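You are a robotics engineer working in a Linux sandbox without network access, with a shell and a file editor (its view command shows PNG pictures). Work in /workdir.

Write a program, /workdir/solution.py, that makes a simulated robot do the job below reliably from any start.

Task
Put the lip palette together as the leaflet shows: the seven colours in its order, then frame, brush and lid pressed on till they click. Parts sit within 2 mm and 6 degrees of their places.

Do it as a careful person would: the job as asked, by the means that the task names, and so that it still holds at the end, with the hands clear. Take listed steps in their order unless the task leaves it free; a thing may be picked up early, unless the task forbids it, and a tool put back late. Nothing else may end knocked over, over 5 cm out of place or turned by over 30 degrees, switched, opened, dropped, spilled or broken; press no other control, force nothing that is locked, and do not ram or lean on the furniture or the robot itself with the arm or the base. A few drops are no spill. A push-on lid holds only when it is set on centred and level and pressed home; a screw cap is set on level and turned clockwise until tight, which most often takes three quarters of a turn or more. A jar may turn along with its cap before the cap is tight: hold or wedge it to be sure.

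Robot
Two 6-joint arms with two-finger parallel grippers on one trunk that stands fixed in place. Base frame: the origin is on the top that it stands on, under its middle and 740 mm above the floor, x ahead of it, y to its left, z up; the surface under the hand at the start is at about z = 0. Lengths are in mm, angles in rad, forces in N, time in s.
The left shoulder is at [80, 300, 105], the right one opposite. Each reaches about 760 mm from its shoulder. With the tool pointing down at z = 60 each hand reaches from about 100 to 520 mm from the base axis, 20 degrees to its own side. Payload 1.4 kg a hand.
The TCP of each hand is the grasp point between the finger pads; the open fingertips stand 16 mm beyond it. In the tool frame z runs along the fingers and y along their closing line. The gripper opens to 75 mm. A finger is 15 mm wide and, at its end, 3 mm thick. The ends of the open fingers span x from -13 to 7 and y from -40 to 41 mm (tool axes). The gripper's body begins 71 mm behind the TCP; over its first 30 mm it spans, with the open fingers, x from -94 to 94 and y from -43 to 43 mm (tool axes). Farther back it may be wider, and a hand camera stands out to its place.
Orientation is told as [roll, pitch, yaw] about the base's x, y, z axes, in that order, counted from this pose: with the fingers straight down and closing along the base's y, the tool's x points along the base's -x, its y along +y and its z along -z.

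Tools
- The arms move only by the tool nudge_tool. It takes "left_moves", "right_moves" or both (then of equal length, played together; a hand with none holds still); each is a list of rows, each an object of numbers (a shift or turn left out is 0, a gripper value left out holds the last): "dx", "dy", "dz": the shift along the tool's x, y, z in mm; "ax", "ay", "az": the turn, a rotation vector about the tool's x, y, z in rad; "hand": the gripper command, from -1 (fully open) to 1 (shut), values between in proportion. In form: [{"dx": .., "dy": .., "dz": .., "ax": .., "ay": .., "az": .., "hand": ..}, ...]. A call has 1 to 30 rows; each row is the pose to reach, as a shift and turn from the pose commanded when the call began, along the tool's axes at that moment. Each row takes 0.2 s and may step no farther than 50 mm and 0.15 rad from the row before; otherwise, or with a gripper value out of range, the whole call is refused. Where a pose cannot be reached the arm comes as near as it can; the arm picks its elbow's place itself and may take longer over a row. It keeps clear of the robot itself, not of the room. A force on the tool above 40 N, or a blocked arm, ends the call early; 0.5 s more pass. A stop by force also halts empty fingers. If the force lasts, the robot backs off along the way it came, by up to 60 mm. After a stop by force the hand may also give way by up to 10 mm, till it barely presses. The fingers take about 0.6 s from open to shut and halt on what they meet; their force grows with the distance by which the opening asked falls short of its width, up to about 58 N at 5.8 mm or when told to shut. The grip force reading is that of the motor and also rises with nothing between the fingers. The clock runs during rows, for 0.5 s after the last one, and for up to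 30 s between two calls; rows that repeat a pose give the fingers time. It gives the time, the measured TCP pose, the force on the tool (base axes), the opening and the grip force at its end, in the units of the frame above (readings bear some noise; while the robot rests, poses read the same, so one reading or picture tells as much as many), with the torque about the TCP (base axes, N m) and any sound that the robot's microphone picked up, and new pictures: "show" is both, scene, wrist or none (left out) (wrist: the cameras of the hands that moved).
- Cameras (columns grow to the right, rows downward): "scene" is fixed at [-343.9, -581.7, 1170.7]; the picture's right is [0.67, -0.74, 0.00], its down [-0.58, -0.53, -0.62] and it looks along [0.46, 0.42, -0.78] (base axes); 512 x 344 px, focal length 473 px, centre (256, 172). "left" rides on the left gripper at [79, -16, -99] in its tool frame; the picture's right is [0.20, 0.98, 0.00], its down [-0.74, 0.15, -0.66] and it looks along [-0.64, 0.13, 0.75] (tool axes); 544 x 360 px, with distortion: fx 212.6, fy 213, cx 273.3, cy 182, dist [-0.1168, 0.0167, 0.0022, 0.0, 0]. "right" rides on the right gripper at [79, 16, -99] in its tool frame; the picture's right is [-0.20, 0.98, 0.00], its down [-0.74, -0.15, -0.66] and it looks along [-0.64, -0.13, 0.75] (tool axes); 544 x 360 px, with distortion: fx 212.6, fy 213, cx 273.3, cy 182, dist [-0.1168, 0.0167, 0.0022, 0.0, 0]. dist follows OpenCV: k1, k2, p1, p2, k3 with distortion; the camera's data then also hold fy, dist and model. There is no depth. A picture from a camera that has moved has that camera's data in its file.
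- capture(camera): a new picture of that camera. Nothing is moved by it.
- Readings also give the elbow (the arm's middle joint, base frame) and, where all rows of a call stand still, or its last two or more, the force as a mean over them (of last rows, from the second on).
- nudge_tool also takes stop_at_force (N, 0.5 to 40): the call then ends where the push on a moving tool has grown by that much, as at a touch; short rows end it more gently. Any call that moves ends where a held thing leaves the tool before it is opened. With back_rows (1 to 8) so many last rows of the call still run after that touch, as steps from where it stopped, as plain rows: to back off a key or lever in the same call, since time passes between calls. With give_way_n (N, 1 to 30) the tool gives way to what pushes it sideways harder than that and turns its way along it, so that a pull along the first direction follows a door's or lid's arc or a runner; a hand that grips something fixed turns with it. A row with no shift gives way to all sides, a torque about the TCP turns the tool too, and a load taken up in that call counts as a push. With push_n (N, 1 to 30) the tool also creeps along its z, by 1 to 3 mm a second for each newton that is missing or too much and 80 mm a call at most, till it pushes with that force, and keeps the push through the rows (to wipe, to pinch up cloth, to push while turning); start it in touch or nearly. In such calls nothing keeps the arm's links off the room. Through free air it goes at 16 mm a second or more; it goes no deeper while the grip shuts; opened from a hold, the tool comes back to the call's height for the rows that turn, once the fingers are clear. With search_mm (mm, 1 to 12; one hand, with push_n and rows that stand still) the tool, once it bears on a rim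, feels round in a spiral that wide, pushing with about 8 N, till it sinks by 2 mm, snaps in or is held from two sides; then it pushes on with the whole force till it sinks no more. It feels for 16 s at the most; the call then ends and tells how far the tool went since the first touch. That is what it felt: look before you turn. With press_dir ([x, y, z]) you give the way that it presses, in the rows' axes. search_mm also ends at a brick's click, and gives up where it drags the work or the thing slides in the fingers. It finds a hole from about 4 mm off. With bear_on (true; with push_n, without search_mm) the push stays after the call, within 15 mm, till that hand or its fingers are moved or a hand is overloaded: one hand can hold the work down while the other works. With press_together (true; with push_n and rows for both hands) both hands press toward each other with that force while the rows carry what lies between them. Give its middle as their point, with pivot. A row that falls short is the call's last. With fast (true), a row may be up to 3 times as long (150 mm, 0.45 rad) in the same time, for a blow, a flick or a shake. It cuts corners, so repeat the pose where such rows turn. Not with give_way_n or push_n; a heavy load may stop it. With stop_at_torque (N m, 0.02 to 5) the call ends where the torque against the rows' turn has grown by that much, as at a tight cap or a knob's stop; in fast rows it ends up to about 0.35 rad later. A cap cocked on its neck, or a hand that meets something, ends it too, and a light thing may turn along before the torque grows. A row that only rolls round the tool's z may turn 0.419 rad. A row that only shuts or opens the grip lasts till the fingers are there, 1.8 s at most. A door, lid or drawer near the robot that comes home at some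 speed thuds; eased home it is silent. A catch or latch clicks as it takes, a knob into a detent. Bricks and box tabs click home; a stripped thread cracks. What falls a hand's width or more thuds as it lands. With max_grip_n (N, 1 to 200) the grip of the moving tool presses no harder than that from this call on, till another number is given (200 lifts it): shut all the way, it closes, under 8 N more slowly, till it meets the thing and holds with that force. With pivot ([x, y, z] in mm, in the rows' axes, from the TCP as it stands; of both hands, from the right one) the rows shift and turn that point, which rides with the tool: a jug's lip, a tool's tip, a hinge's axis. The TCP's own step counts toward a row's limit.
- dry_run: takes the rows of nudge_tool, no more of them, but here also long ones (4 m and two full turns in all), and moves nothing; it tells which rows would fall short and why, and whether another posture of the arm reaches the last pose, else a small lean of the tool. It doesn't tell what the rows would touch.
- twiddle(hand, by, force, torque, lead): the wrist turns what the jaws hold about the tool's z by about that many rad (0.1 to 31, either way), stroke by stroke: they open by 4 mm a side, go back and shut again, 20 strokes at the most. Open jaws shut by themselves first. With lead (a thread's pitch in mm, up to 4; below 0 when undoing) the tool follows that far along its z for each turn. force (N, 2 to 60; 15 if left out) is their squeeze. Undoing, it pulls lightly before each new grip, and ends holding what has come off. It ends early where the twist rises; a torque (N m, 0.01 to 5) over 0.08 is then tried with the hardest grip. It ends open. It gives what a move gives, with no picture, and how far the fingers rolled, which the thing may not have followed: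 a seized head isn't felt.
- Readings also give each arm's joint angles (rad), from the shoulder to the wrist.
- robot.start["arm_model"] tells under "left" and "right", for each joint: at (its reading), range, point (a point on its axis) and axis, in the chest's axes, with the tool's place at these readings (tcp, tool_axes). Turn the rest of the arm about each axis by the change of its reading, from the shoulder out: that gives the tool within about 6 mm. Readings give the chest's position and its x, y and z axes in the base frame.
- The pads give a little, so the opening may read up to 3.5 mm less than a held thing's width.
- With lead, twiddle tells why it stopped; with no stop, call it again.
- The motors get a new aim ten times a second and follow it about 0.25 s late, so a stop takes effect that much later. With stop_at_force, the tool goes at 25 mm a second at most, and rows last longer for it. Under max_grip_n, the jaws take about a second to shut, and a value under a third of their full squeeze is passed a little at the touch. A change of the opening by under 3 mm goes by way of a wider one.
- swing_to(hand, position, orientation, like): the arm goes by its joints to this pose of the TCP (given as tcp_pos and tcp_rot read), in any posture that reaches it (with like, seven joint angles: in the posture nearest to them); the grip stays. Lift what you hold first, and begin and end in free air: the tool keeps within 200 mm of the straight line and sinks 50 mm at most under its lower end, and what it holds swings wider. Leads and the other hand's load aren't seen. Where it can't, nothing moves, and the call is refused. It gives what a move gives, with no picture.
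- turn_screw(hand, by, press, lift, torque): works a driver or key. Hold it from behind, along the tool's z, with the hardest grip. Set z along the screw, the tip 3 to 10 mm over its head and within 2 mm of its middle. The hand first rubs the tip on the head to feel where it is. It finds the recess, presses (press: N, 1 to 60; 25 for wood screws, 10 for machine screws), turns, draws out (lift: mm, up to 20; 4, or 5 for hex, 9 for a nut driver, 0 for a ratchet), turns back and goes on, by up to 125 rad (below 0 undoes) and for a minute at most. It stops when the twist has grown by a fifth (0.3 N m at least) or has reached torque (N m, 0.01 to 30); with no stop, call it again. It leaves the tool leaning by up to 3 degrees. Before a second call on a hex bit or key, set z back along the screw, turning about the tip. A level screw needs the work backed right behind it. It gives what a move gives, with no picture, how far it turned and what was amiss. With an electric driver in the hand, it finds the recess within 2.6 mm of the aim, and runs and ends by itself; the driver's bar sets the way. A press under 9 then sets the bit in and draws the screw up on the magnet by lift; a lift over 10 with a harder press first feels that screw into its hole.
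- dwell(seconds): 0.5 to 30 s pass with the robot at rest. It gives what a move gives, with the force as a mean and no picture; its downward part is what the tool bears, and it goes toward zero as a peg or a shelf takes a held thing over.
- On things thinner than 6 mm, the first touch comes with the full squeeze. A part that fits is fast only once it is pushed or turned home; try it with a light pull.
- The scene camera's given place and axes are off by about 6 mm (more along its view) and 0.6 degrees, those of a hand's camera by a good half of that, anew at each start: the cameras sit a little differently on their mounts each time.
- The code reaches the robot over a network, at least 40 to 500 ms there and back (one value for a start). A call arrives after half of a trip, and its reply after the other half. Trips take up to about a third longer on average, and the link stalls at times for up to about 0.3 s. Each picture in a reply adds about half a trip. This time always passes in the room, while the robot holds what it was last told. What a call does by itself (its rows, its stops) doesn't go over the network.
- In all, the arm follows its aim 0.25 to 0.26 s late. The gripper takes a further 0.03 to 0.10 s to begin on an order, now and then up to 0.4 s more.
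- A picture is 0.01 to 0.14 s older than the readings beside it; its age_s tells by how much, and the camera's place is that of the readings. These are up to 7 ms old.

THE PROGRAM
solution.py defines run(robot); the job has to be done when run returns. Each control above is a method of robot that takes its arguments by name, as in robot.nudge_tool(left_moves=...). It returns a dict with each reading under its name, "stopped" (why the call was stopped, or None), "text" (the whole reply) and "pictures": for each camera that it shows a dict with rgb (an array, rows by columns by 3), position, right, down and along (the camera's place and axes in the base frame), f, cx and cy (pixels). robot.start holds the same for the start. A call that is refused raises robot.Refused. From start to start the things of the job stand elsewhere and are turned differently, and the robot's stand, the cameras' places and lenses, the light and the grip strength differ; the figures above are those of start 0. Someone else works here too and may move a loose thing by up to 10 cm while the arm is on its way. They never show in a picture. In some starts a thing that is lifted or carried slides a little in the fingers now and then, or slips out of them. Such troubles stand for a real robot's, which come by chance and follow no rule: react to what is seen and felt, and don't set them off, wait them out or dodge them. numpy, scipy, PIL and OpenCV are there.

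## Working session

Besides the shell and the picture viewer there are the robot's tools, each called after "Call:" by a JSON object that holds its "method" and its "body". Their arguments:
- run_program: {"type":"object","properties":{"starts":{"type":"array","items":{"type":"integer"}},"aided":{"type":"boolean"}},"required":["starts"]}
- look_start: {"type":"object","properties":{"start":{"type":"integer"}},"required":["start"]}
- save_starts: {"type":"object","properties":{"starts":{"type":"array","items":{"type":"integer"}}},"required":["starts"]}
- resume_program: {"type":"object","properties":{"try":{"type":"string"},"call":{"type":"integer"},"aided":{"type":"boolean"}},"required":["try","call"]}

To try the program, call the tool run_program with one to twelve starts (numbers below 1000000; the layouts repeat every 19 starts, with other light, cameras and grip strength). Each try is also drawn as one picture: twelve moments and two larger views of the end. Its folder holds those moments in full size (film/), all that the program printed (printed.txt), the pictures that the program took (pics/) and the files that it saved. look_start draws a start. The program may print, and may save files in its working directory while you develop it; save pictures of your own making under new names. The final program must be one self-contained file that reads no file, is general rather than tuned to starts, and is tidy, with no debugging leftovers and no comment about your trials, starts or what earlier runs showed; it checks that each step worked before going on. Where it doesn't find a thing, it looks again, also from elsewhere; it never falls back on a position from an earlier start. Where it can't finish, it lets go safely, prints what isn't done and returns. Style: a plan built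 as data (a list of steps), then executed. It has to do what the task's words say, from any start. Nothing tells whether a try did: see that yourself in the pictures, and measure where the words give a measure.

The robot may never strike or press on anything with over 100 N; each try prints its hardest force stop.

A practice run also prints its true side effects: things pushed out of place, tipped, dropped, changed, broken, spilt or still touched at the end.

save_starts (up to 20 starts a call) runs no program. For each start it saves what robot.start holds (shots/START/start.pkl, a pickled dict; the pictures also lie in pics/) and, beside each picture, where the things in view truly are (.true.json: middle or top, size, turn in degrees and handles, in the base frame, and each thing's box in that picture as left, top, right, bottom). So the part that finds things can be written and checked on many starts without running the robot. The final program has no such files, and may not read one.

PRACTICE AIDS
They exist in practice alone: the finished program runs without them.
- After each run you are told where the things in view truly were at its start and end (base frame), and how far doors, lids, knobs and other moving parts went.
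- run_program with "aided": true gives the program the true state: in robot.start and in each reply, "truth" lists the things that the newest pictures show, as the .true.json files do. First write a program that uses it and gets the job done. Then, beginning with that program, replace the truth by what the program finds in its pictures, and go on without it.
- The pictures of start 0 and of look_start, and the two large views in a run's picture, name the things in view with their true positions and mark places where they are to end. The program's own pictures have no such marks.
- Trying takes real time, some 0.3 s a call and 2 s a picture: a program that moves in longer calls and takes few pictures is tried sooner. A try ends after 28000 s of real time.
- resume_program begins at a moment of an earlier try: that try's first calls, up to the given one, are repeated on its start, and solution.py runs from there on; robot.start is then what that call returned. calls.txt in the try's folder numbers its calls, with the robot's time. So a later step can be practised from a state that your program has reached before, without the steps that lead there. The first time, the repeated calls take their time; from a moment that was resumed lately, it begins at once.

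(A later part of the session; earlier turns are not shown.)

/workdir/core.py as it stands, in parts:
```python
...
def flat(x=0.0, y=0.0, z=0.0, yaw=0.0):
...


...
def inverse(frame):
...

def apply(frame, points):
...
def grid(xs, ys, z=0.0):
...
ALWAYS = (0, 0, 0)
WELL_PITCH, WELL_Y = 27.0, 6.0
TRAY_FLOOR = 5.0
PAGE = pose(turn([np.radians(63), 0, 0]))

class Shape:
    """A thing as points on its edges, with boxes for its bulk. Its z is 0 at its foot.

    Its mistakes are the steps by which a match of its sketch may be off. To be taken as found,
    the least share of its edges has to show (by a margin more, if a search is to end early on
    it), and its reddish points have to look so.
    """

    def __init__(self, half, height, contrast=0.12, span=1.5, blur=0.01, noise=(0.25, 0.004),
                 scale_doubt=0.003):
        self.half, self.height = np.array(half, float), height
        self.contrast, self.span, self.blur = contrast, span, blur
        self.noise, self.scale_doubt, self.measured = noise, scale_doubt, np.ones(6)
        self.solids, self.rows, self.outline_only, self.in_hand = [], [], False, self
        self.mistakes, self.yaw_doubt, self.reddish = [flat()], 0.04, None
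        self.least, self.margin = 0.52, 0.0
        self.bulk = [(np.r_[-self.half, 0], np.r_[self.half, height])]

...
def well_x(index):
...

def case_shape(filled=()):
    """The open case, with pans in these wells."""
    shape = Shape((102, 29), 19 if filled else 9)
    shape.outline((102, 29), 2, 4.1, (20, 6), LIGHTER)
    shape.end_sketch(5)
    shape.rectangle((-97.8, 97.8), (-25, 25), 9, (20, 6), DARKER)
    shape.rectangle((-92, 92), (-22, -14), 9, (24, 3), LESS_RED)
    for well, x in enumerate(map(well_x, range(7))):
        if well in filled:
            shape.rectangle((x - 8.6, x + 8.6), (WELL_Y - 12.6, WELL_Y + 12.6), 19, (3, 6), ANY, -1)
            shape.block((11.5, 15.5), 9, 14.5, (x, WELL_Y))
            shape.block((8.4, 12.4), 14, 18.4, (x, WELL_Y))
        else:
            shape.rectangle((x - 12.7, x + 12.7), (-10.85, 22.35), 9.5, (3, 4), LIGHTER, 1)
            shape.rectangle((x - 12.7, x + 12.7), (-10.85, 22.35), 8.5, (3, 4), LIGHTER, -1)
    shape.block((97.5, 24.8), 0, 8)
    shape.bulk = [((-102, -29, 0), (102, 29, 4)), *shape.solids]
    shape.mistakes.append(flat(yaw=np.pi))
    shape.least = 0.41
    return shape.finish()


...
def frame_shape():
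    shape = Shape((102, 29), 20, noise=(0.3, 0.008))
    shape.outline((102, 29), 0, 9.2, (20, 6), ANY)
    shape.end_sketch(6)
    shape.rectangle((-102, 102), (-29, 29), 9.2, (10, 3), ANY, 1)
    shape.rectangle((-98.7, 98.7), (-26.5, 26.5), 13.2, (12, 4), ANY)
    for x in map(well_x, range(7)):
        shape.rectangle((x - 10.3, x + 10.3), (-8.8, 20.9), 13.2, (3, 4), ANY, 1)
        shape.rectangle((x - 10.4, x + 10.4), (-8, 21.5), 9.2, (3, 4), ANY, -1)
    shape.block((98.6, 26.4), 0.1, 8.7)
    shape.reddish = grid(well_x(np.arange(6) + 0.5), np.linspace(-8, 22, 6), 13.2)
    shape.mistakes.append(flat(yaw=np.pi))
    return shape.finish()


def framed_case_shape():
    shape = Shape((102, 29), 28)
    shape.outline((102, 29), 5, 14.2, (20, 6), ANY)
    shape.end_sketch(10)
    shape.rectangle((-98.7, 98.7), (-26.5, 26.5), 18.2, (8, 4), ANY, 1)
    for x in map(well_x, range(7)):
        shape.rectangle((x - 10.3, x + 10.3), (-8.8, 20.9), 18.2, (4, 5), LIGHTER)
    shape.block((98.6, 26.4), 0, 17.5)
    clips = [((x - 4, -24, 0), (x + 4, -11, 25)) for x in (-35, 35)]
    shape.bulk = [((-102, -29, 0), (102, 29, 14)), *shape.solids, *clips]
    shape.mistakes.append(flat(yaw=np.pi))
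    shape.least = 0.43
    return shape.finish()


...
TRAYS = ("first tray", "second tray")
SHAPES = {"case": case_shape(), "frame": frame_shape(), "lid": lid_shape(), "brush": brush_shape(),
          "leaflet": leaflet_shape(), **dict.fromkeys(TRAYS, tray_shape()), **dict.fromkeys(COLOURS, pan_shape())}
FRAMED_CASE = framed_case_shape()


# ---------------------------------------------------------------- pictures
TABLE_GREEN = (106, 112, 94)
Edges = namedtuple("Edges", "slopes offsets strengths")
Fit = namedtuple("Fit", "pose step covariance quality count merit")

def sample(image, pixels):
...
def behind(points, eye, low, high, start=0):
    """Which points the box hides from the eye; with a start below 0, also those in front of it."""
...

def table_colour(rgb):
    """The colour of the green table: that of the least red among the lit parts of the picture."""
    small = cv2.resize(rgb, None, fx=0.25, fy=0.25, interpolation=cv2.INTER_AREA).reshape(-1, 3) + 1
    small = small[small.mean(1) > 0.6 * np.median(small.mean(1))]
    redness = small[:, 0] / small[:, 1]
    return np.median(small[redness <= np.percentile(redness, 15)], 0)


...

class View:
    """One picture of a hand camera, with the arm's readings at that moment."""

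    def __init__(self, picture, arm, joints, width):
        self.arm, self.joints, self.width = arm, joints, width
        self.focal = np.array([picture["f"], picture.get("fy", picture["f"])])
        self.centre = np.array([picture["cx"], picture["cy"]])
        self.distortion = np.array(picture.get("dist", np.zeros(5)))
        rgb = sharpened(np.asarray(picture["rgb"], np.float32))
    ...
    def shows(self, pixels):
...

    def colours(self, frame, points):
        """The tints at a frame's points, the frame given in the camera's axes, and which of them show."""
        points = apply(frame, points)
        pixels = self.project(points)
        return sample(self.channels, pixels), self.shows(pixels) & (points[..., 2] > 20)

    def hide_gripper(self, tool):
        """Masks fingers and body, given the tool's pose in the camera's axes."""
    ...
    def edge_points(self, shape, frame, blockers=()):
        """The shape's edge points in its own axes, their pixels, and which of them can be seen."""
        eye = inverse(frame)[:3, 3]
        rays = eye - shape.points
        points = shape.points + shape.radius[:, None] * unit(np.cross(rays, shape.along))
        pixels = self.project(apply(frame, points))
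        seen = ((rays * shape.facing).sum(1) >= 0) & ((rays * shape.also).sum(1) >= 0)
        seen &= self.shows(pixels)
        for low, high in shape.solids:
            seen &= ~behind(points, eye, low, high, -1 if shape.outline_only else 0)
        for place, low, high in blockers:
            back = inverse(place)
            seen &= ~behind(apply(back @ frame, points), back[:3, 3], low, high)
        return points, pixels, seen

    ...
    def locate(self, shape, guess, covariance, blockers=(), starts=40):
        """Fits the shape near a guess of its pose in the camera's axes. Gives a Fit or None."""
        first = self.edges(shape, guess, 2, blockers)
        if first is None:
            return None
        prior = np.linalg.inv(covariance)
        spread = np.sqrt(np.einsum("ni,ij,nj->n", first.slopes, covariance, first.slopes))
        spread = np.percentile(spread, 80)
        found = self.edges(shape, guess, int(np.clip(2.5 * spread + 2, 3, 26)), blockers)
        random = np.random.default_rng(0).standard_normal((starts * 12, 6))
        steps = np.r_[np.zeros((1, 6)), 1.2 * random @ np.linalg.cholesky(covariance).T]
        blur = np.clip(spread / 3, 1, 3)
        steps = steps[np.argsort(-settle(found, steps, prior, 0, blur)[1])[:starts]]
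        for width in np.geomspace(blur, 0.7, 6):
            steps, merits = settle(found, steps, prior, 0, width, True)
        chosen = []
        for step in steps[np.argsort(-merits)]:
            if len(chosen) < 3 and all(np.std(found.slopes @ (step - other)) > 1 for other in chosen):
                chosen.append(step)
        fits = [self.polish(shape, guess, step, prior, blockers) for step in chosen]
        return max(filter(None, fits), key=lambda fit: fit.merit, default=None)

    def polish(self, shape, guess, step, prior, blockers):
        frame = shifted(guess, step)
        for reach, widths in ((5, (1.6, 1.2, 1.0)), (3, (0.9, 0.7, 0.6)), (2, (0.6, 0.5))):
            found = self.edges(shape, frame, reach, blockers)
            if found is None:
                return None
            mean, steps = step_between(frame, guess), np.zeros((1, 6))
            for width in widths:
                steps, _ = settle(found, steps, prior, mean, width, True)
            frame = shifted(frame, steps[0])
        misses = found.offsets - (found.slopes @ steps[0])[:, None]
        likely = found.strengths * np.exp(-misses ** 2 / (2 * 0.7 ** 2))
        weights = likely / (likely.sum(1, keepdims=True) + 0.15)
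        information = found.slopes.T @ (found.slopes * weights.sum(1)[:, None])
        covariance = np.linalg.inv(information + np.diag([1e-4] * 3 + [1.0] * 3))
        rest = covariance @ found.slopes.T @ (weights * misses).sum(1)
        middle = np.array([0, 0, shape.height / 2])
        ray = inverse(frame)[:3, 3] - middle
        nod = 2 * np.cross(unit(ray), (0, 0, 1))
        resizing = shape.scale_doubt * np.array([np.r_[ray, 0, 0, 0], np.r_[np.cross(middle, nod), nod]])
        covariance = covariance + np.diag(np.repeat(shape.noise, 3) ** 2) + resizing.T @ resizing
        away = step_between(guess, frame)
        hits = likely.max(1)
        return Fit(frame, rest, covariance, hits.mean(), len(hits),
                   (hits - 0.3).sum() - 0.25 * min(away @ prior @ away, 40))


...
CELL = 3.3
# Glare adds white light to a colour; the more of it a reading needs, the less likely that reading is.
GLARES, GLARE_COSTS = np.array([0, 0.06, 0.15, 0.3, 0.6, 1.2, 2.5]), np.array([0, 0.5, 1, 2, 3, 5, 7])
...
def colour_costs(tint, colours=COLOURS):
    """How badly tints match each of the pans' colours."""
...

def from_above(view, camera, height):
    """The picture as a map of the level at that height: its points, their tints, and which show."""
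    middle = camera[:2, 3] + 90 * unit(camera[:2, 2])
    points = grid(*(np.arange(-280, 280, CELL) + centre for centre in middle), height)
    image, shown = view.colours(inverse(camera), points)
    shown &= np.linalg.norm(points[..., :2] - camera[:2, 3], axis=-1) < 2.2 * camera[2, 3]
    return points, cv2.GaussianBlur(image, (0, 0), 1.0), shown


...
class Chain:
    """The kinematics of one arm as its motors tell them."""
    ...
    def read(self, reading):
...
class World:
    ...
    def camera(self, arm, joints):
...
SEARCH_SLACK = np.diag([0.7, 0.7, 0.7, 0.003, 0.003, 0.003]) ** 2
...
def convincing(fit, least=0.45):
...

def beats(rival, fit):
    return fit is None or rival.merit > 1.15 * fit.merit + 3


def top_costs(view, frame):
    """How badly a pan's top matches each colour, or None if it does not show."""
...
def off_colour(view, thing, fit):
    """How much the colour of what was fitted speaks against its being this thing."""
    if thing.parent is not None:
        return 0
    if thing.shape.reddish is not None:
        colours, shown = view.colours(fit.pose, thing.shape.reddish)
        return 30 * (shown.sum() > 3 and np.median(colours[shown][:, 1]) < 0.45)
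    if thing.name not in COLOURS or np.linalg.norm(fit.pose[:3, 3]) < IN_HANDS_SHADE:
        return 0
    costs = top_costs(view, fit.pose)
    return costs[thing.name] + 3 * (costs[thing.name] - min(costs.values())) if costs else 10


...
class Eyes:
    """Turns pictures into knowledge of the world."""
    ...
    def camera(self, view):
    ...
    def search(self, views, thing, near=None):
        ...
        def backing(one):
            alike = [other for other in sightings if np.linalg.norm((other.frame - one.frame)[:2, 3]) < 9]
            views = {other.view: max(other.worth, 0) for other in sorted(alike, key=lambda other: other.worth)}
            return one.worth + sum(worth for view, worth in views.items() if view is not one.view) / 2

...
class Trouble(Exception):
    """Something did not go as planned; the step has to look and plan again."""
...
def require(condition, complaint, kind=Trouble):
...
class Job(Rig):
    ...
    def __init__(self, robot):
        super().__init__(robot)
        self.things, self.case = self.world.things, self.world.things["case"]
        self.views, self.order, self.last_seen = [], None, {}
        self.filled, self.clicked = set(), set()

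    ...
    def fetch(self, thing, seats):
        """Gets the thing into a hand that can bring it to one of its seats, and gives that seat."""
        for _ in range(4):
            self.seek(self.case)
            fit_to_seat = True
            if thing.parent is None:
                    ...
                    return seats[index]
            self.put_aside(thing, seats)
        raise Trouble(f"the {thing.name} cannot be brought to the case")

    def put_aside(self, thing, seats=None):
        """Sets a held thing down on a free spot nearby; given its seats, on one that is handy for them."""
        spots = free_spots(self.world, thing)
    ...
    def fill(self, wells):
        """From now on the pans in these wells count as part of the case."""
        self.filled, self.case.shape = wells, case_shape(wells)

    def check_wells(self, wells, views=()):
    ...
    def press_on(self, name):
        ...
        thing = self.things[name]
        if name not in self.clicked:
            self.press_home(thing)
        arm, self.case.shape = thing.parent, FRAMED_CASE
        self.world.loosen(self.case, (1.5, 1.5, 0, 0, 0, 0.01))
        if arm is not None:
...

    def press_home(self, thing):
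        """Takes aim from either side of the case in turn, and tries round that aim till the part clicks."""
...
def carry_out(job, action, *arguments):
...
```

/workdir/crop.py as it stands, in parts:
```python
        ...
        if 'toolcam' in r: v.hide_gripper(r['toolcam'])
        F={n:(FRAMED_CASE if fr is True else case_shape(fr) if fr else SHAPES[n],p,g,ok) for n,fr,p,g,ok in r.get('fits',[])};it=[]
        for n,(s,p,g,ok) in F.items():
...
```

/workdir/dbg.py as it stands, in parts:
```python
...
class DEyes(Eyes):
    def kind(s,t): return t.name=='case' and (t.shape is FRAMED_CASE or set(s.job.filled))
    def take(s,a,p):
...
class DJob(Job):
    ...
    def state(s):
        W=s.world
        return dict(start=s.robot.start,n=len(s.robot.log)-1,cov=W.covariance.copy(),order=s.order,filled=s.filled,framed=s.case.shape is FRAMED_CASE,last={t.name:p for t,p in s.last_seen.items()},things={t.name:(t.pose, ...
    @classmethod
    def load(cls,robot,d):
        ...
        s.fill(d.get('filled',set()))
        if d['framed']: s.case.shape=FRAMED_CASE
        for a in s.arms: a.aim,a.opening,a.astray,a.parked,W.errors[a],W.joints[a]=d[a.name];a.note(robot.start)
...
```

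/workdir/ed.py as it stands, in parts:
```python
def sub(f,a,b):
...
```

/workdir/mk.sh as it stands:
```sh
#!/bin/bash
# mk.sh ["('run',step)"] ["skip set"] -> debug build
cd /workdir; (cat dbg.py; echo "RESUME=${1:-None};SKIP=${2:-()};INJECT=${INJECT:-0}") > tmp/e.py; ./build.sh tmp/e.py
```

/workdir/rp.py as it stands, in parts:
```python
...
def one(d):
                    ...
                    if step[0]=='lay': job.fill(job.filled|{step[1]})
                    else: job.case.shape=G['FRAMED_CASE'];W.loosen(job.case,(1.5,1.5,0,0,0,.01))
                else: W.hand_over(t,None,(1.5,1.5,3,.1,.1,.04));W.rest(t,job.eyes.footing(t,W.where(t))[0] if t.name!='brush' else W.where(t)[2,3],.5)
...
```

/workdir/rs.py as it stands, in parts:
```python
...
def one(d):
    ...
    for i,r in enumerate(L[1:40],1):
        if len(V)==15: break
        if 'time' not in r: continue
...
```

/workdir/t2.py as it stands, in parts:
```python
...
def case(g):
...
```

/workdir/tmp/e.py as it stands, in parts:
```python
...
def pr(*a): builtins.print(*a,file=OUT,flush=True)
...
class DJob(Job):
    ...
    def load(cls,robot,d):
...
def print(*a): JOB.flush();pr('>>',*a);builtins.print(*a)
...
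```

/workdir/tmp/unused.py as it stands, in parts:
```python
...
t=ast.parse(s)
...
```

```bash
cd /workdir && cat ed.py; awk '/== step 11/,/== step 12/' runs/039_start125/out.txt | cut -c1-220 | head -30; python3 crop.py 039_start125 "[139,141,142,145,146,149]" brush 1.15 0,0,544,360 2 g
```

```text
def sub(f,a,b):
    f=[p for p in __import__('glob').glob('/workdir/src/%s*'%f)][0] if not f.endswith('.py') else f
    s=open(f).read();assert s.count(a)==1,(f,a,s.count(a));open(f,'w').write(s.replace(a,b))
def between(f,a,b,new):
    f=[p for p in __import__('glob').glob('/workdir/src/%s*'%f)][0] if not f.endswith('.py') else f
    s=open(f).read();assert s.count(a)==1,(f,a,s.count(a));i=s.index(a);j=s.index(b,i+1) if b else len(s);open(f,'w').write(s[:i]+new+s[j:])
== step 11 ('press_on', 'brush') after call 137 t969 
   PICK brush right lean 0.00 o 23.0 at [ 0.8  0.  12.5]
138 r nuP [ 393.  -316.6   75.9] Fz0 w75  bru:0.76/60 | T [ 394 -319   19] -88 t11 d [-0.2  1.2  0.5] 0.5
139 r nuP [ 393.  -317.6   46.2] Fz-0 w23  !bru:0.76/60/c30 | T [ 394 -319   19] -88 t11
>> press_on: the brush is not where it was
140 r nu [ 392.9 -316.7   46.2] Fz-0 w37  | T [ 394 -319   19] -88 t11
141 r nu [ 392.4 -316.8   78.2] Fz-1 w37  | T [ 394 -319   19] -88 t11
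142 r nu [ 369.5 -314.5  120.5] Fz-1 w37  | T [ 394 -319   19] -88 t11
   ADOPT brush v 143 q0.79 n60 m29 None -> [ 394.9 -318.2   17.6] 92.0 [394.0, -319.0, 19.0] -88.0
143 r nuP [ 368.8 -317.   120.3] Fz0 w37  | T [ 394 -319   19] -88 t11 d [ 0.9  0.8 -1.4] 0.4
   PICK brush right lean 0.00 o 23.0 at [ 0.8  0.  12.5]
144 r nu [ 394.8 -316.2   75.4] Fz-1 w75  | T [ 394 -319   19] -88 t11 d [ 0.9  0.8 -1.4] 0.4
145 r nuP [ 393.8 -316.6   74.7] Fz-0 w75  bru:0.76/60 | T [ 394 -319   19] -88 t11 d [-0.4  1.1  0.3] 0.5
146 r nuP [ 393.7 -317.4   46.4] Fz-1 w23  !bru:0.74/60/c30 | T [ 394 -319   19] -88 t11
>> press_on: the brush is not where it was
147 r nu [ 393.3 -317.    46. ] Fz0 w37  | T [ 394 -319   19] -88 t11
148 r nu [ 392.6 -317.2   78.8] Fz-1 w37  | T [ 394 -319   19] -88 t11
149 r nu [ 369.  -314.6  121.7] Fz-2 w37  | T [ 394 -319   19] -88 t11
   ADOPT brush v 150 q0.78 n60 m29 None -> [ 394.7 -318.3   17.8] 92.0 [394.0, -319.0, 19.0] -88.0
150 r nuP [ 368.5 -317.2  120.3] Fz-0 w37  | T [ 394 -319   19] -88 t11 d [ 0.7  0.7 -1.2] 0.4
   PICK brush right lean 0.00 o 23.0 at [ 0.8  0.  12.5]
151 r nu [ 394.9 -316.7   75.9] Fz1 w75  | T [ 394 -319   19] -88 t11 d [ 0.7  0.7 -1.2] 0.4
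152 r nuP [ 394.2 -316.8   76.1] Fz1 w75  bru:0.76/60 | T [ 394 -319   19] -88 t11 d [-0.5  1.3  0.7] 0.5
153 r nuP [ 393.3 -317.2   46.4] Fz-1 w23  bru:0.75/60 | T [ 394 -319   19] -88 t11 d [-0.5  1.3  0.3] 0.5
154 r nu [ 392.6 -316.7   31.2] Fz0 w23  | T [ 394 -319   19] -88 t11 d [-0.5  1.3  0.3] 0.5
155 r nu [ 393.  -317.3   31.9] Fz-0 w7  | T [ 394 -319   20] -88 t13 d [-1.   1.3 -0.7] 0.4
156 r nuP [ 391.3 -317.7   57.8] Fz-1 w7  bru:0.73/32 | T [ 392 -319   45] -87 t13 d [-0.3  1.   0.1] -0.5
157 r nuP [262.1 -58.   61.8] Fz-0 w7  bru:0.67/32 cas:0.60/126 | T [262 -60  50] -112 t12 inC [  0.4 -17.1] z[44.0, 55.0] dC [-0.4 -0.5 -0.5] -0.2
158 r nuP [261.4 -58.   46.2] Fz-2 w7  bru:0.64/31 cas:0.61/119 | T [262 -60  34] -112 t12 inC [  0.4 -17.1] z[28.0, 39.0] dC [ 0.3 -0.3 -0.4] -0.1
159 r nuP [261.3 -58.   46.2] Fz-1 w7  bru:0.63/31 | T [261 -60  34] -112 t13 inC [  0.8 -18. ] z[28.0, 39.0] dC [-0.  -0.1 -0.3] -0.2
```

View /workdir/tmp/a.png

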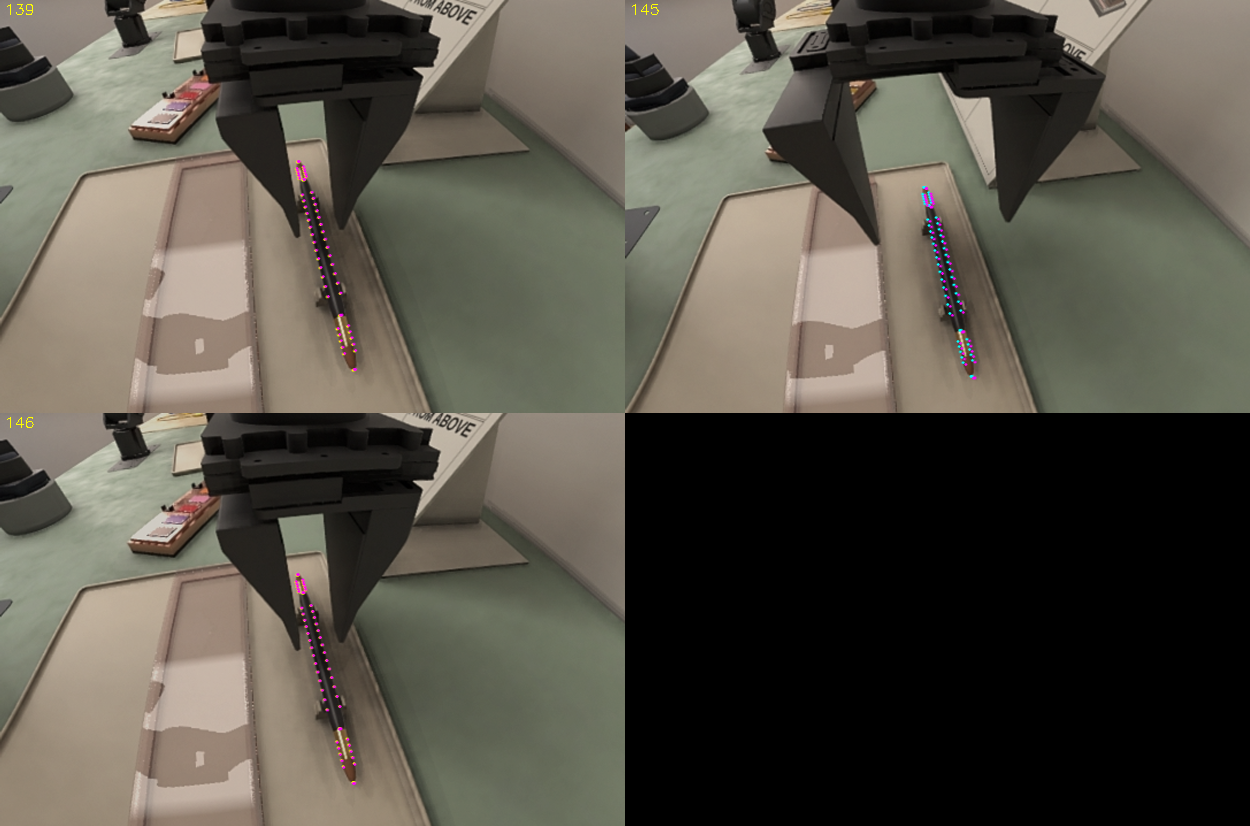

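```bash
cd /workdir && cat > y2.py <<'E'
import os;os.environ['OMP_NUM_THREADS']=os.environ['OPENBLAS_NUM_THREADS']='1'
from core import *
import glob,pickle,sys
from multiprocessing import Pool
cv2.setNumThreads(1)
xs=np.r_[-69:-52:3,54:71:3]
def one(d):
    L=pickle.load(open(d+'/log.pkl','rb'));arms={h:Chain(L[0],h) for h in('left','right')};o=[]
    for i,r in enumerate(L):
        F={n:(k,p,g,ok) for n,k,p,g,ok in r.get('fits',[]) if n in('brush','frame') and np.linalg.norm((p-g)[:3,3])<5}
        if not F or 'toolcam' not in r: continue
        h=[h for h in r['pictures'] if h!='scene'][0];w=r[h+'_width']
        if w<10 or 54<w<60: continue
        v=View(r['pictures'][h],arms[h],arms[h].read(r),w);v.hide_gripper(r['toolcam'])
        for n,(k,p,g,ok) in F.items():
            f=v.locate(SHAPES[n],p,SEARCH_SLACK)
            if not convincing(f,SHAPES[n].least): continue
            row=[]
            for P in ([grid(xs,[0]),grid(xs,[-1.5,1.5]),grid(xs,[-1.5,0,1.5])] if n=='brush' else [SHAPES[n].reddish]):
                c,s=v.colours(p,P);row+=list(np.percentile(c[s][:,1],[50,70])) if s.sum()>3 else [9,9]
            o.append((n,row,d[5:]+'@%d'%i))
    return o
if __name__=='__main__':
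    D=[d for p in('029_start10','037_start11','039') for d in sorted(glob.glob('runs/%s*'%p))]
    A=sum(Pool(2,maxtasksperchild=1).map(one,D,1),[]);np.set_printoptions(precision=2,suppress=True)
    for n in('brush','frame'):
        X=np.array([a[1] for a in A if a[0]==n]);print(n,len(X),'fail',(X<.45).sum(0),'p5',np.percentile(X,5,0),'p50',np.percentile(X,50,0))
E
time python3 y2.py
```

```text
brush 287 fail [12  0  2  0  2  0] p5 [0.46 0.62 0.6  0.7  0.57 0.7 ] p50 [0.73 0.83 0.72 0.81 0.72 0.83]
frame 542 fail [8 2] p5 [0.91 0.95] p50 [1.07 1.1 ]
real	1m16.452s
user	2m14.985s
sys	0m6.329s
```

```bash
cd /workdir && python3 - <<'E'
from ed import *
# shapes: slips and paint
sub('10','''    Its mistakes are the steps by which a match of its sketch may be off. To be taken as found,
    the least share of its edges has to show (by a margin more, if a search is to end early on
    it), and its reddish points have to look so.
    """''','''    Its mistakes are the steps by which a match of its sketch may be off, and its slips those by
    which a fit may be off lengthwise, its edges repeating; its paint tells such fits apart. To be
    taken as found, the least share of its edges has to show (by a margin more, if a search is to
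    end early on it), and its reddish points have to look so.
    """''')
sub('10','''        self.least, self.margin = 0.52, 0.0
''','''        self.least, self.margin, self.slips, self.paint = 0.52, 0.0, (), {}
''')
sub('10','''WELL_PITCH, WELL_Y = 27.0, 6.0
''','''WELL_PITCH, WELL_Y = 27.0, 6.0
SLIPS = WELL_PITCH * np.array([-3, -2, -1, 1, 2, 3]) / 3
''')
sub('10','''def case_shape(filled=()):
    """The open case, with pans in these wells."""
''','''def pan_paint(filled):
    return {colour: grid(well_x(well) + np.linspace(-6.5, 6.5, 4), WELL_Y + np.array([-8, 0, 8]), 19)
            for well, colour in filled.items()}


def case_shape(filled):
    """The open case, given the colours of the pans by the wells in which they lie."""
''')
sub('10','''    shape.least = 0.41
''','''    shape.least, shape.slips, shape.paint = 0.41, SLIPS, pan_paint(filled)
''')
sub('10','''    shape.reddish = grid(well_x(np.arange(6) + 0.5), np.linspace(-8, 22, 6), 13.2)
''','''    shape.reddish, shape.slips = grid(well_x(np.arange(6) + 0.5), np.linspace(-8, 22, 6), 13.2), SLIPS
''')
sub('10','def framed_case_shape():','def framed_case_shape(filled):')
sub('10','''    shape.least = 0.43
''','''    shape.least, shape.slips, shape.paint = 0.43, SLIPS, pan_paint(filled)
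''')
sub('10','"case": case_shape(),','"case": case_shape({}),')
sub('10','''
FRAMED_CASE = framed_case_shape()
''','\n')
# colour costs move ahead of View
s=open('src/25_search.py').read()
i=s.index('# Glare adds');j=s.index('def from_above')
block=s[i:j];s=s[:i]+'\n\n'+s[j:];open('src/25_search.py','w').write(s)
consts,func=block.split('\n\n\n',1)
sub('20','''Edges = namedtuple''',consts+'''
Edges = namedtuple''')
sub('20','''class View:''',func+'''def coloured(tint, colour):
    """Whether tints are those of a pan, and of this colour about as likely as of any other."""
    costs = colour_costs(tint)
    return (tint[..., 1] > 0.42) & (costs[colour] < np.min(list(costs.values()), 0) + 2)


class View:''')
sub('20','''def table_colour(rgb):''','''def unblocked(points, blockers):
    """Which points, given in the camera's axes, none of the boxes hides."""
    seen = np.ones(points.shape[:-1], bool)
    for place, low, high in blockers:
        back = inverse(place)
        seen &= ~behind(apply(back, points), back[:3, 3], low, high)
    return seen


def table_colour(rgb):''')
sub('20','''    def colours(self, frame, points):''','''    def colours(self, frame, points, blockers=()):''')
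sub('20','''        return sample(self.channels, pixels), self.shows(pixels) & (points[..., 2] > 20)
''','''        shown = self.shows(pixels) & (points[..., 2] > 20) & unblocked(points, blockers)
        return sample(self.channels, pixels), shown

    def paint_hits(self, shape, frame, blockers):
        """How many of the shape's painted points show their colour."""
        hits = 0
        for colour, points in shape.paint.items():
            tint, shown = self.colours(frame, points, blockers)
            hits += coloured(tint[shown], colour).sum() if shown.any() else 0
        return hits
''')
sub('20','''        seen &= self.shows(pixels)
''','''        seen &= self.shows(pixels) & unblocked(apply(frame, points), blockers)
''')
sub('20','''        for place, low, high in blockers:
            back = inverse(place)
            seen &= ~behind(apply(back @ frame, points), back[:3, 3], low, high)
        return points, pixels, seen''','''        return points, pixels, seen''')
sub('20','''        fits = [self.polish(shape, guess, step, prior, blockers) for step in chosen]
        return max(filter(None, fits), key=lambda fit: fit.merit, default=None)
''','''        fit = best_of(self.polish(shape, guess, step, prior, blockers) for step in chosen)
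        prior = np.linalg.inv(covariance + np.diag([3, 0, 0, 0, 0, 0]) ** 2)
        for _ in range(3 if fit else 0):
            rival = best_of(self.polish(shape, fit.pose @ flat(slip), np.zeros(6), prior, blockers)
                            for slip in shape.slips)
            if rival is None or not beats(rival, fit):
                break
            fit = rival
        return fit
''')
sub('20','''        return Fit(frame, rest, covariance, hits.mean(), len(hits),
                   (hits - 0.3).sum() - 0.25 * min(away @ prior @ away, 40))
''','''        merit = (hits - 0.3).sum() + self.paint_hits(shape, frame, blockers) - 0.25 * min(away @ prior @ away, 40)
        return Fit(frame, rest, covariance, hits.mean(), len(hits), merit)


def best_of(fits):
    return max(filter(None, fits), key=lambda fit: fit.merit, default=None)


def beats(rival, fit):
    return fit is None or rival.merit > 1.15 * fit.merit + 3
''')
sub('55','''def beats(rival, fit):
    return fit is None or rival.merit > 1.15 * fit.merit + 3


''','')
sub('55','''        return 30 * (shown.sum() > 3 and np.median(colours[shown][:, 1]) < 0.45)''','''        return 20 * (shown.sum() > 3 and np.percentile(colours[shown][:, 1], 70) < 0.45)''')
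# job
sub('70','self.filled, self.clicked = set(), set()','self.filled, self.clicked = set(), set()')
sub('70','''        self.filled, self.case.shape = wells, case_shape(wells)
''','''        self.filled, self.case.shape = wells, case_shape({well: self.order[well] for well in wells})
''')
sub('70','''arm, self.case.shape = thing.parent, FRAMED_CASE''','''arm, self.case.shape = thing.parent, framed_case_shape(dict(enumerate(self.order)))''')
sub('70','''        if name not in self.clicked:
            self.press_home(thing)
''','''        require(len(self.filled) == len(self.order), "a well is empty")
        if name not in self.clicked:
            self.press_home(thing)
''')
sub('70','''        self.put_aside(thing, seats)
        raise Trouble(f"the {thing.name} does not click home")
''','''        self.put_aside(thing, seats)
        if thing.name == "frame":
            carry_out(self, "check_pans")
        raise Trouble(f"the {thing.name} does not click home")
''')
d=open('dbg.py').read()
d=d.replace("(t.shape is FRAMED_CASE or set(s.job.filled))","(t.shape.height==28 or set(s.job.filled))").replace("framed=s.case.shape is FRAMED_CASE","framed=s.case.shape.height==28").replace("s.case.shape=FRAMED_CASE","s.case.shape=framed_case_shape(dict(enumerate(s.order)))")
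open('dbg.py','w').write(d)
d=open('rp.py').read().replace("G['FRAMED_CASE']","G['framed_case_shape'](dict(enumerate(job.order)))");open('rp.py','w').write(d)
d=open('crop.py').read().replace("FRAMED_CASE if fr is True else case_shape(fr) if fr","framed_case_shape({}) if fr is True else case_shape(dict.fromkeys(fr,'red')) if fr");open('crop.py','w').write(d)
E
./build.sh; sed -n 1,14p src/25_search.py; sed -n 1,12p src/20_view.py; python3 tmp/unused.py | head -4; cp core.py tmp/core_rs.py; time python3 rs.py 039_start123 039_start125; grep -a ADOPT tmp/rs_039_start123.txt | cut -c1-150
```

```text
# ---------------------------------------------------------------- searching a picture

Lead = namedtuple("Lead", "score view frame")
CELL = 3.3


def from_above(view, camera, height):
    """The picture as a map of the level at that height: its points, their tints, and which show."""
    middle = camera[:2, 3] + 90 * unit(camera[:2, 2])
    points = grid(*(np.arange(-280, 280, CELL) + centre for centre in middle), height)
    image, shown = view.colours(inverse(camera), points)
    shown &= np.linalg.norm(points[..., :2] - camera[:2, 3], axis=-1) < 2.2 * camera[2, 3]
    return points, cv2.GaussianBlur(image, (0, 0), 1.0), shown

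# ---------------------------------------------------------------- pictures

TABLE_GREEN = (106, 112, 94)
# Glare adds white light to a colour; the more of it a reading needs, the less likely that reading is.
GLARES, GLARE_COSTS = np.array([0, 0.06, 0.15, 0.3, 0.6, 1.2, 2.5]), np.array([0, 0.5, 1, 2, 3, 5, 7])
GLARE = np.array([120, 115, 108])
Edges = namedtuple("Edges", "slopes offsets strengths")
Fit = namedtuple("Fit", "pose step covariance quality count merit")


def sample(image, pixels):
    grid = pixels.reshape(-1, pixels.shape[-2], 2).astype(np.float32)
unused: ['_', 'run', 'total']
  unused in sketch_scores total
  unused in sort_pans total
1915 lines; >120: [] >110: 18
39_start123 ["perm [0 1 2 3 4 5 6] margin 114 ['pur', 'bei'] own [ 0  5 11  5  6  6  6]"] []
39_start125 ["perm [0 1 2 3 4 5 6] margin 58 ['bei', 'ora'] own [ 7  3 14  3  6  2  5]"] []
   ADOPT first tray v 6 q0.69 n36 m14 None -> [295.6 282.5  -0. ] 2.0 [304.0, -225.0, 10.0] -96.0
   ADOPT second tray v 19 q0.67 n46 m17 None -> [ 306.6 -226.4   -0. ] 84.0 [295.0, 285.0, 5.0] -90.0
   ADOPT case v 8 q0.78 n238 m113 None -> [175.7   8.3   0. ] -20.0 [177.0, 8.0, 5.0] -20.0
   ADOPT frame v 19 q0.64 n163 m55 None -> [ 226.3 -217.9    5. ] -96.0 [228.0, -218.0, 15.0] -96.0
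   ADOPT leaflet v 16 q0.68 n59 m22 None -> [463.3 -21.9   0. ] -93.0 [560.0, -27.0, 133.0] -93.0
   ADOPT brush v 0 q0.83 n60 m31 None -> [ 390.6 -233.9   16.6] 85.0 [391.0, -234.0, 19.0] -96.0
   ADOPT lid v 19 q0.71 n92 m38 None -> [ 318.2 -227.1    4.9] 85.0 [318.0, -227.0, 13.0] -96.0
   ADOPT purple v 12 q0.82 n54 m27 None -> [134.6 458.7  -0. ] 103.0 [135.0, 460.0, 7.0] -76.0
   ADOPT red v 23 q0.75 n46 m20 None -> [198.2 358.9   5. ] 43.0 [201.0, 361.0, 12.0] -136.0
   ADOPT pink v 7 q0.88 n41 m23 None -> [370.4 270.7   5. ] 85.0 [372.0, 272.0, 12.0] -95.0
   ADOPT gold v 10 q0.81 n47 m24 None -> [271.3 274.3   5. ] 126.0 [273.0, 274.0, 12.0] -54.0
   ADOPT orange v 9 q0.85 n54 m30 None -> [383.8 187.6   5. ] 117.0 [385.0, 188.0, 12.0] -63.0
   ADOPT brown v 9 q0.82 n45 m23 None -> [235.7 128.   -0. ] 145.0 [237.0, 129.0, 7.0] 147.0
   ADOPT beige v 9 q0.78 n47 m22 None -> [148.2 194.3   0. ] -21.0 [150.0, 195.0, 7.0] 159.0
real	0m59.972s
user	1m54.987s
sys	0m1.738s
```

```bash
cd /workdir && sed -i 's/if len(V)==15: break/if len(V)==14: break/' rs.py && time python3 rs.py 039 037_start11 | cut -c1-200; grep -a ADOPT tmp/rs_039_start123.txt | cut -c1-150 | head -5
```

```text
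39_start125 ["perm [0 1 2 3 4 5 6] margin 46 ['bei', 'ora'] own [ 6  2 11  2  6  2  4]"] []
39_start123 ["perm [0 1 2 3 4 5 6] margin 85 ['pur', 'red'] own [ 0  5 11  4  8  3  2]"] ['leaflet e11 q0.65']
39_start133 ["perm [0 1 2 3 4 5 6] margin 108 ['bei', 'ora'] own [ 7  6  3  3  6  5 13]"] []
39_start132 ["perm [0 1 2 3 4 5 6] margin 147 ['bei', 'ora'] own [ 9  7 16 17  1 13 10]"] []
39_start134 ["perm [0 1 2 3 4 5 6] margin 109 ['red', 'bro'] own [ 4  3  7 11  4  1  6]"] []
39_start135 ["perm [0 1 2 3 4 5 6] margin 156 ['gol', 'bei'] own [15  4  5  6  6  4  2]"] []
39_start137 ["perm [0 1 2 3 4 5 6] margin 63 ['bei', 'ora'] own [ 0  6  6 17  8  0  5]"] ['beige e1 q0.58']
39_start136 ["perm [0 1 2 3 4 5 6] margin 75 ['pur', 'bro'] own [6 8 2 6 5 9 1]"] []
37_start111 ["perm [0 1 2 3 4 5 6] margin 33 ['bei', 'bro'] own [ 2  3  5  2  3  1 -1]"] []
37_start112 ["perm [0 1 2 3 4 5 6] margin 73 ['gol', 'bei'] own [4 8 4 5 3 4 5]"] []
37_start113 ["perm [0 1 2 3 4 5 6] margin 131 ['bei', 'ora'] own [ 8  6 11 13  3 10  7]"] []
37_start114 ["perm [0 1 2 3 4 5 6] margin 105 ['bei', 'ora'] own [ 5  4  5  2  6  7 13]"] []
37_start115 ["perm [0 1 2 3 4 5 6] margin 78 ['red', 'bro'] own [ 3  4  9 14  9  1 11]"] []
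37_start116 ["perm [0 1 2 3 4 5 6] margin 129 ['gol', 'bei'] own [9 6 5 2 6 6 3]"] []
37_start118 ["perm [0 1 2 3 4 5 6] margin 69 ['gol', 'bei'] own [ 0  5  3 11  6 -1  4]"] ['leaflet e110 q0.67']
37_start117 ["perm [0 1 2 3 4 5 6] margin 84 ['bei', 'bro'] own [ 0  8  2 12 18  0  6]"] []
37_start119 ["perm [0 1 2 3 4 5 6] margin 44 ['bro', 'ora'] own [ 9  7  3  7  1 -1  3]"] []
   ADOPT first tray v 19 q0.68 n46 m17 None -> [ 306.  -226.9   -0. ] 84.0 [304.0, -225.0, 10.0] -96.0
   ADOPT second tray v 6 q0.61 n36 m8 None -> [299.8 287.1  -0. ] 1.0 [295.0, 285.0, 5.0] -90.0
   ADOPT case v 8 q0.78 n238 m113 None -> [185.3   3.3  -0. ] -18.0 [177.0, 8.0, 5.0] -20.0
   ADOPT frame v 19 q0.64 n163 m55 None -> [ 225.2 -219.1    5.1] -96.0 [228.0, -218.0, 15.0] -96.0
   ADOPT leaflet v 16 q0.65 n57 m18 None -> [471.5  -8.6  -0. ] -94.0 [560.0, -27.0, 133.0] -93.0
real	8m58.378s
user	16m29.432s
sys	0m9.476s
```

```bash
cd /workdir && grep -a "ADOPT leaflet" runs/0{29,37,39}*/out.txt | cut -c6-140; cat tmp/rs_037_start118.txt | cut -c1-150 | head -8; grep -a -A8 "== step 1 " runs/037_start118/out.txt | cut -c1-200
```

```text
029_start100/out.txt:   ADOPT leaflet v 16 q0.75 n38 m16 None -> [511.9 -35.6  -0. ] -90.0 [603.0, -38.0, 133.0] -89.0
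029_start101/out.txt:   ADOPT leaflet v 7 q0.71 n59 m24 None -> [514.3 -76.5   0. ] -94.0 [613.0, -84.0, 133.0] -94.0
029_start102/out.txt:   ADOPT leaflet v 15 q0.75 n53 m23 None -> [ 526.2 -142.8    0. ] -88.0 [621.0, -139.0, 133.0] -88.0
029_start103/out.txt:   ADOPT leaflet v 16 q0.76 n41 m17 None -> [505.6 -23.6  -0. ] -89.0 [597.0, -29.0, 133.0] -89.0
029_start104/out.txt:   ADOPT leaflet v 16 q0.67 n56 m20 None -> [463.  -21.9   0. ] -93.0 [560.0, -27.0, 133.0] -93.0
029_start105/out.txt:   ADOPT leaflet v 16 q0.72 n56 m23 None -> [468.5  64.3   0. ] -91.0 [565.0, 63.0, 133.0] -92.0
029_start106/out.txt:   ADOPT leaflet v 16 q0.68 n57 m21 None -> [453.4 -31.1   0. ] -90.0 [550.0, -30.0, 133.0] -90.0
029_start107/out.txt:   ADOPT leaflet v 16 q0.81 n35 m16 None -> [518.  -40.2  -0. ] -89.0 [609.0, -40.0, 133.0] -88.0
029_start108/out.txt:   ADOPT leaflet v 15 q0.77 n45 m21 None -> [ 516.1 -130.     0. ] -89.0 [615.0, -129.0, 133.0] -90.0
029_start109/out.txt:   ADOPT leaflet v 16 q0.75 n47 m21 None -> [495.9 -66.4   0.1] -90.0 [592.0, -64.0, 133.0] -90.0
029_start110/out.txt:   ADOPT leaflet v 7 q0.72 n60 m25 None -> [474.3 -64.1   0. ] -88.0 [569.0, -64.0, 133.0] -89.0
029_start64/out.txt:   ADOPT leaflet v 15 q0.72 n55 m23 None -> [ 523.4 -143.7    0.1] -88.0 [621.0, -139.0, 133.0] -88.0
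037_start105/out.txt:   ADOPT leaflet v 16 q0.72 n56 m23 None -> [467.2  64.8   0. ] -91.0 [565.0, 63.0, 133.0] -92.0
037_start108/out.txt:   ADOPT leaflet v 15 q0.78 n46 m21 None -> [ 516.3 -130.7    0. ] -90.0 [615.0, -129.0, 133.0] -90.0
037_start111/out.txt:   ADOPT leaflet v 6 q0.68 n54 m20 None -> [521.2 132.9   0. ] -90.0 [618.0, 134.0, 133.0] -89.0
037_start112/out.txt:   ADOPT leaflet v 7 q0.70 n60 m23 None -> [521.7 210.9   0. ] -90.0 [617.0, 214.0, 133.0] -90.0
037_start113/out.txt:   ADOPT leaflet v 7 q0.74 n38 m17 None -> [524.   87.4  -0. ] -87.0 [620.0, 93.0, 133.0] -88.0
037_start114/out.txt:   ADOPT leaflet v 7 q0.75 n48 m21 None -> [495.9  38.9   0. ] -89.0 [595.0, 39.0, 133.0] -89.0
037_start115/out.txt:   ADOPT leaflet v 7 q0.70 n57 m22 None -> [511.6 -54.7   0. ] -88.0 [609.0, -52.0, 133.0] -88.0
037_start116/out.txt:   ADOPT leaflet v 16 q0.75 n44 m17 None -> [510.8 -58.4   0. ] -92.0 [609.0, -60.0, 133.0] -93.0
037_start117/out.txt:   ADOPT leaflet v 6 q0.66 n53 m19 None -> [521.4 128.1  -0. ] -91.0 [614.0, 126.0, 133.0] -91.0
037_start118/out.txt:   ADOPT leaflet v 7 q0.65 n57 m19 None -> [489.9 329.5   0. ] -88.0 [586.0, 336.0, 133.0] -89.0
037_start119/out.txt:   ADOPT leaflet v 16 q0.71 n41 m17 None -> [512.5 -34.5   0. ] -90.0 [603.0, -38.0, 133.0] -89.0
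037_start37/out.txt:   ADOPT leaflet v 0 q0.78 n44 m21 None -> [523.8  91.9  -0. ] -88.0 [620.0, 93.0, 133.0] -88.0
039_start123/out.txt:   ADOPT leaflet v 16 q0.67 n60 m22 None -> [450.4 -14.2   0. ] -91.0 [560.0, -27.0, 133.0] -93.0
039_start125/out.txt:   ADOPT leaflet v 16 q0.72 n59 m24 None -> [452.5 -29.1   0. ] -90.0 [550.0, -30.0, 133.0] -90.0
039_start132/out.txt:   ADOPT leaflet v 0 q0.76 n43 m19 None -> [521.3  92.9  -0. ] -89.0 [620.0, 93.0, 133.0] -88.0
039_start133/out.txt:   ADOPT leaflet v 9 q0.80 n33 m16 None -> [497.8  39.7  -0. ] -89.0 [595.0, 39.0, 133.0] -89.0
039_start134/out.txt:   ADOPT leaflet v 7 q0.71 n57 m23 None -> [512.5 -54.1   0. ] -88.0 [609.0, -52.0, 133.0] -88.0
039_start135/out.txt:   ADOPT leaflet v 0 q0.65 n42 m15 None -> [512.5 -63.3  -0. ] -92.0 [609.0, -60.0, 133.0] -93.0
039_start136/out.txt:   ADOPT leaflet v 6 q0.78 n48 m23 None -> [517.2 127.2   0. ] -91.0 [614.0, 126.0, 133.0] -91.0
039_start137/out.txt:   ADOPT leaflet v 6 q0.78 n28 m13 None -> [491.  336.9  -0. ] -89.0 [586.0, 336.0, 133.0] -89.0
   ADOPT first tray v 16 q0.74 n36 m16 None -> [299.   -7.3  -0. ] 15.0 [300.0, -7.0, 10.0] -76.0
   ADOPT second tray v 0 q0.72 n51 m21 None -> [344.1 534.3   0. ] -1.0 [345.0, 535.0, 5.0] -90.0
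   ADOPT case v 6 q0.72 n256 m107 None -> [315.  270.7   0. ] -90.0 [315.0, 270.0, 5.0] -90.0
   ADOPT frame v 9 q0.66 n183 m65 None -> [168.4 151.6  -0. ] 42.0 [169.0, 152.0, 10.0] 41.0
   ADOPT leaflet v 7 q0.67 n38 m14 None -> [489.3 442.2  -0. ] -89.0 [586.0, 336.0, 133.0] -89.0
   ADOPT brush v 7 q0.83 n60 m31 None -> [386.4  12.5  15.8] 103.0 [386.0, 13.0, 19.0] -76.0
   ADOPT lid v 9 q0.81 n92 m47 None -> [312.5  -2.2   5. ] 103.0 [314.0, -4.0, 13.0] -76.0
   ADOPT purple v 13 q0.83 n46 m24 None -> [213.2 680.3  -0. ] 126.0 [213.0, 679.0, 7.0] -54.0
== step 1 ('read_leaflet',) after call 19 t345 
20 r nu [ 223.3 -568.4  134. ] Fz1 w75  
21 r nu [ 210.  -589.2  129.5] Fz0 w75  
22 l nu [333.4 183.5 115. ] Fz0 w75  
23 l nuP [333.8 185.  114.4] Fz-0 w75  cas:0.62/256 
== step 2 ('lay', 0) after call 23 t377 ['beige', 'gold', 'orange', 'pink', 'red', 'purple', 'brown']
   PICK beige left lean 0.00 o 45.0 at [ 0.8  0.  20.8]
24 l nuP [395.4 492.4  71.2] Fz-1 w75  cas:0.70/52 bei:0.65/47 | T [395 492   5] 169 t0 d [-0.7  0.5 -0. ] 0.9
25 l nuP [395.1 492.5  41.8] Fz0 w45  cas:0.74/33 bei:0.65/40 | T [395 492   5] 169 t0 d [-0.8  0.5 -0. ] 0.7
```

```bash
cd /workdir && cp core.py tmp/core_rs.py && cat >> tmp/core_rs.py <<'E'

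_tp=Eyes.try_place
def tp(s,v,t,f):
    g=_tp(s,v,t,f)
    if t.name=='leaflet': pr('TRY',v.i,f[:2,3].round(),g and ((s.camera(v)@g.pose)[:2,3].round(),round(g.quality,2),g.count,round(g.merit)))
    return g
Eyes.try_place=tp
E
NAMES="(*G['TRAYS'],'case','frame','leaflet')" python3 rs.py 037_start118 | cut -c1-200; grep -a TRY tmp/rs_037_start118.txt | grep -av None | sed 's/array//g; s/np.float64//g' | cut -c1-120; grep -a TRY tmp/rs_037_start118.txt | awk 'NR%9==5' | cut -c1-40; cp core.py tmp/core_rs.py;  python3 crop.py 037_start118 "[6,7]" leaflet 1.15 0,0,544,360 2
```

```text
37_start118 ["perm [0 1 2 3 4 5 6] margin 2 ['pur', 'red'] own [-1 -1 -1 -1 -1 -1 -1]"] ['leaflet e109 q0.67']
TRY 10 [486. 555.] (([486., 544.]), (0.57), 29, 7)
TRY 10 [486. 515.] (([486., 502.]), (0.57), 33, 8)
TRY 10 [486. 475.] (([487., 461.]), (0.6), 37, 11)
TRY 10 [486. 435.] (([488., 433.]), (0.61), 40, 12)
TRY 10 [486. 235.] (([491., 227.]), (0.67), 29, 10)
TRY 6 [489. 343.] (([489., 338.]), (0.79), 29, 14)
TRY 6 [489. 303.] (([490., 308.]), (0.54), 30, 7)
TRY 7 [492. 483.] (([489., 478.]), (0.62), 38, 12)
TRY 7 [492. 443.] (([490., 442.]), (0.67), 38, 14)
TRY 7 [492. 363.] (([494., 348.]), (0.66), 58, 20)
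TRY 7 [492. 323.] (([495., 348.]), (0.66), 58, 20)
TRY 10 [486. 546.] (([487., 543.]), (0.57), 29, 8)
TRY 10 [486. 506.] (([487., 502.]), (0.58), 33, 9)
TRY 10 [486. 466.] (([487., 452.]), (0.62), 38, 12)
TRY 10 [486. 426.] (([489., 432.]), (0.61), 40, 12)
TRY 10 [486. 266.] (([490., 274.]), (0.74), 29, 12)
TRY 10 [486. 226.] (([490., 227.]), (0.67), 28, 10)
TRY 6 [489. 343.] (([489., 338.]), (0.79), 29, 14)
TRY 6 [489. 303.] (([490., 308.]), (0.54), 30, 7)
TRY 10 [486. 535.] (([488., 543.]), (0.57), 29, 8)
TRY 10 [486. 495.] (([486., 481.]), (0.6), 35, 10)
TRY 10 [486. 455.] (([488., 451.]), (0.62), 38, 12)
TRY 10 [486. 255.] (([490., 259.]), (0.72), 29, 11)
TRY 6 [489. 364.] (([490., 339.]), (0.79), 29, 13)
TRY 6 [489. 324.] (([487., 334.]), (0.78), 31, 15)
TRY 10 [486. 395.] None
TRY 6 [489. 423.] None
TRY 7 [492. 323.] (array([495., 348.]), 
TRY 10 [486. 386.] None
TRY 6 [489. 383.] None
TRY 10 [486. 415.] None
TRY 6 [489. 364.] (array([490., 339.]), 
```

View /workdir/tmp/a.png

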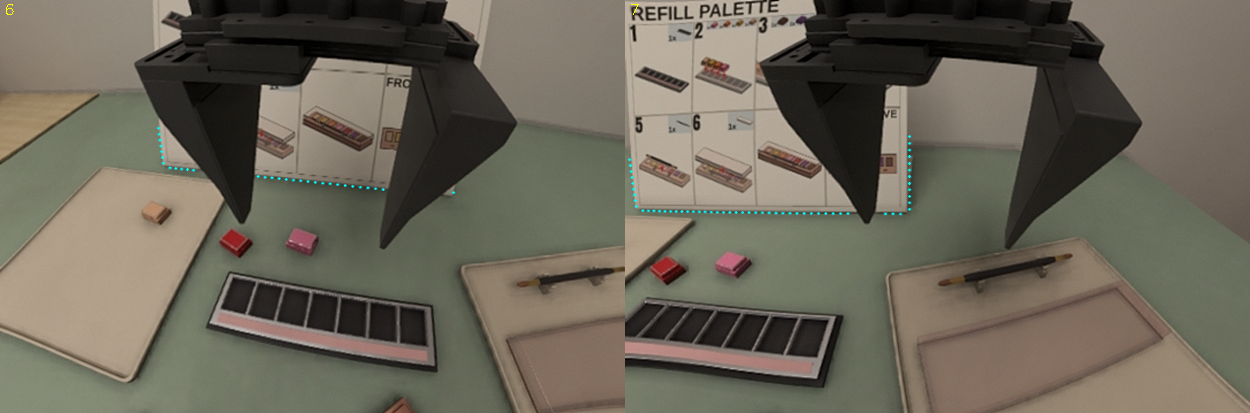

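```bash
cd /workdir && python3 - <<'E'
from ed import *
sub('55','''            alike = [other for other in sightings if np.linalg.norm((other.frame - one.frame)[:2, 3]) < 9]
''','''            close = 8 + thing.shape.half.max() / 20
            alike = [other for other in sightings if np.linalg.norm((other.frame - one.frame)[:2, 3]) < close]
''')
E
./mk.sh; cp core.py tmp/core_rs.py; NAMES="(*G['TRAYS'],'case','frame','leaflet')" python3 rs.py 037_start118 | cut -c1-200
```

```text
37_start118 ["perm [0 1 2 3 4 5 6] margin 2 ['pur', 'red'] own [-1 -1 -1 -1 -1 -1 -1]"] []
```

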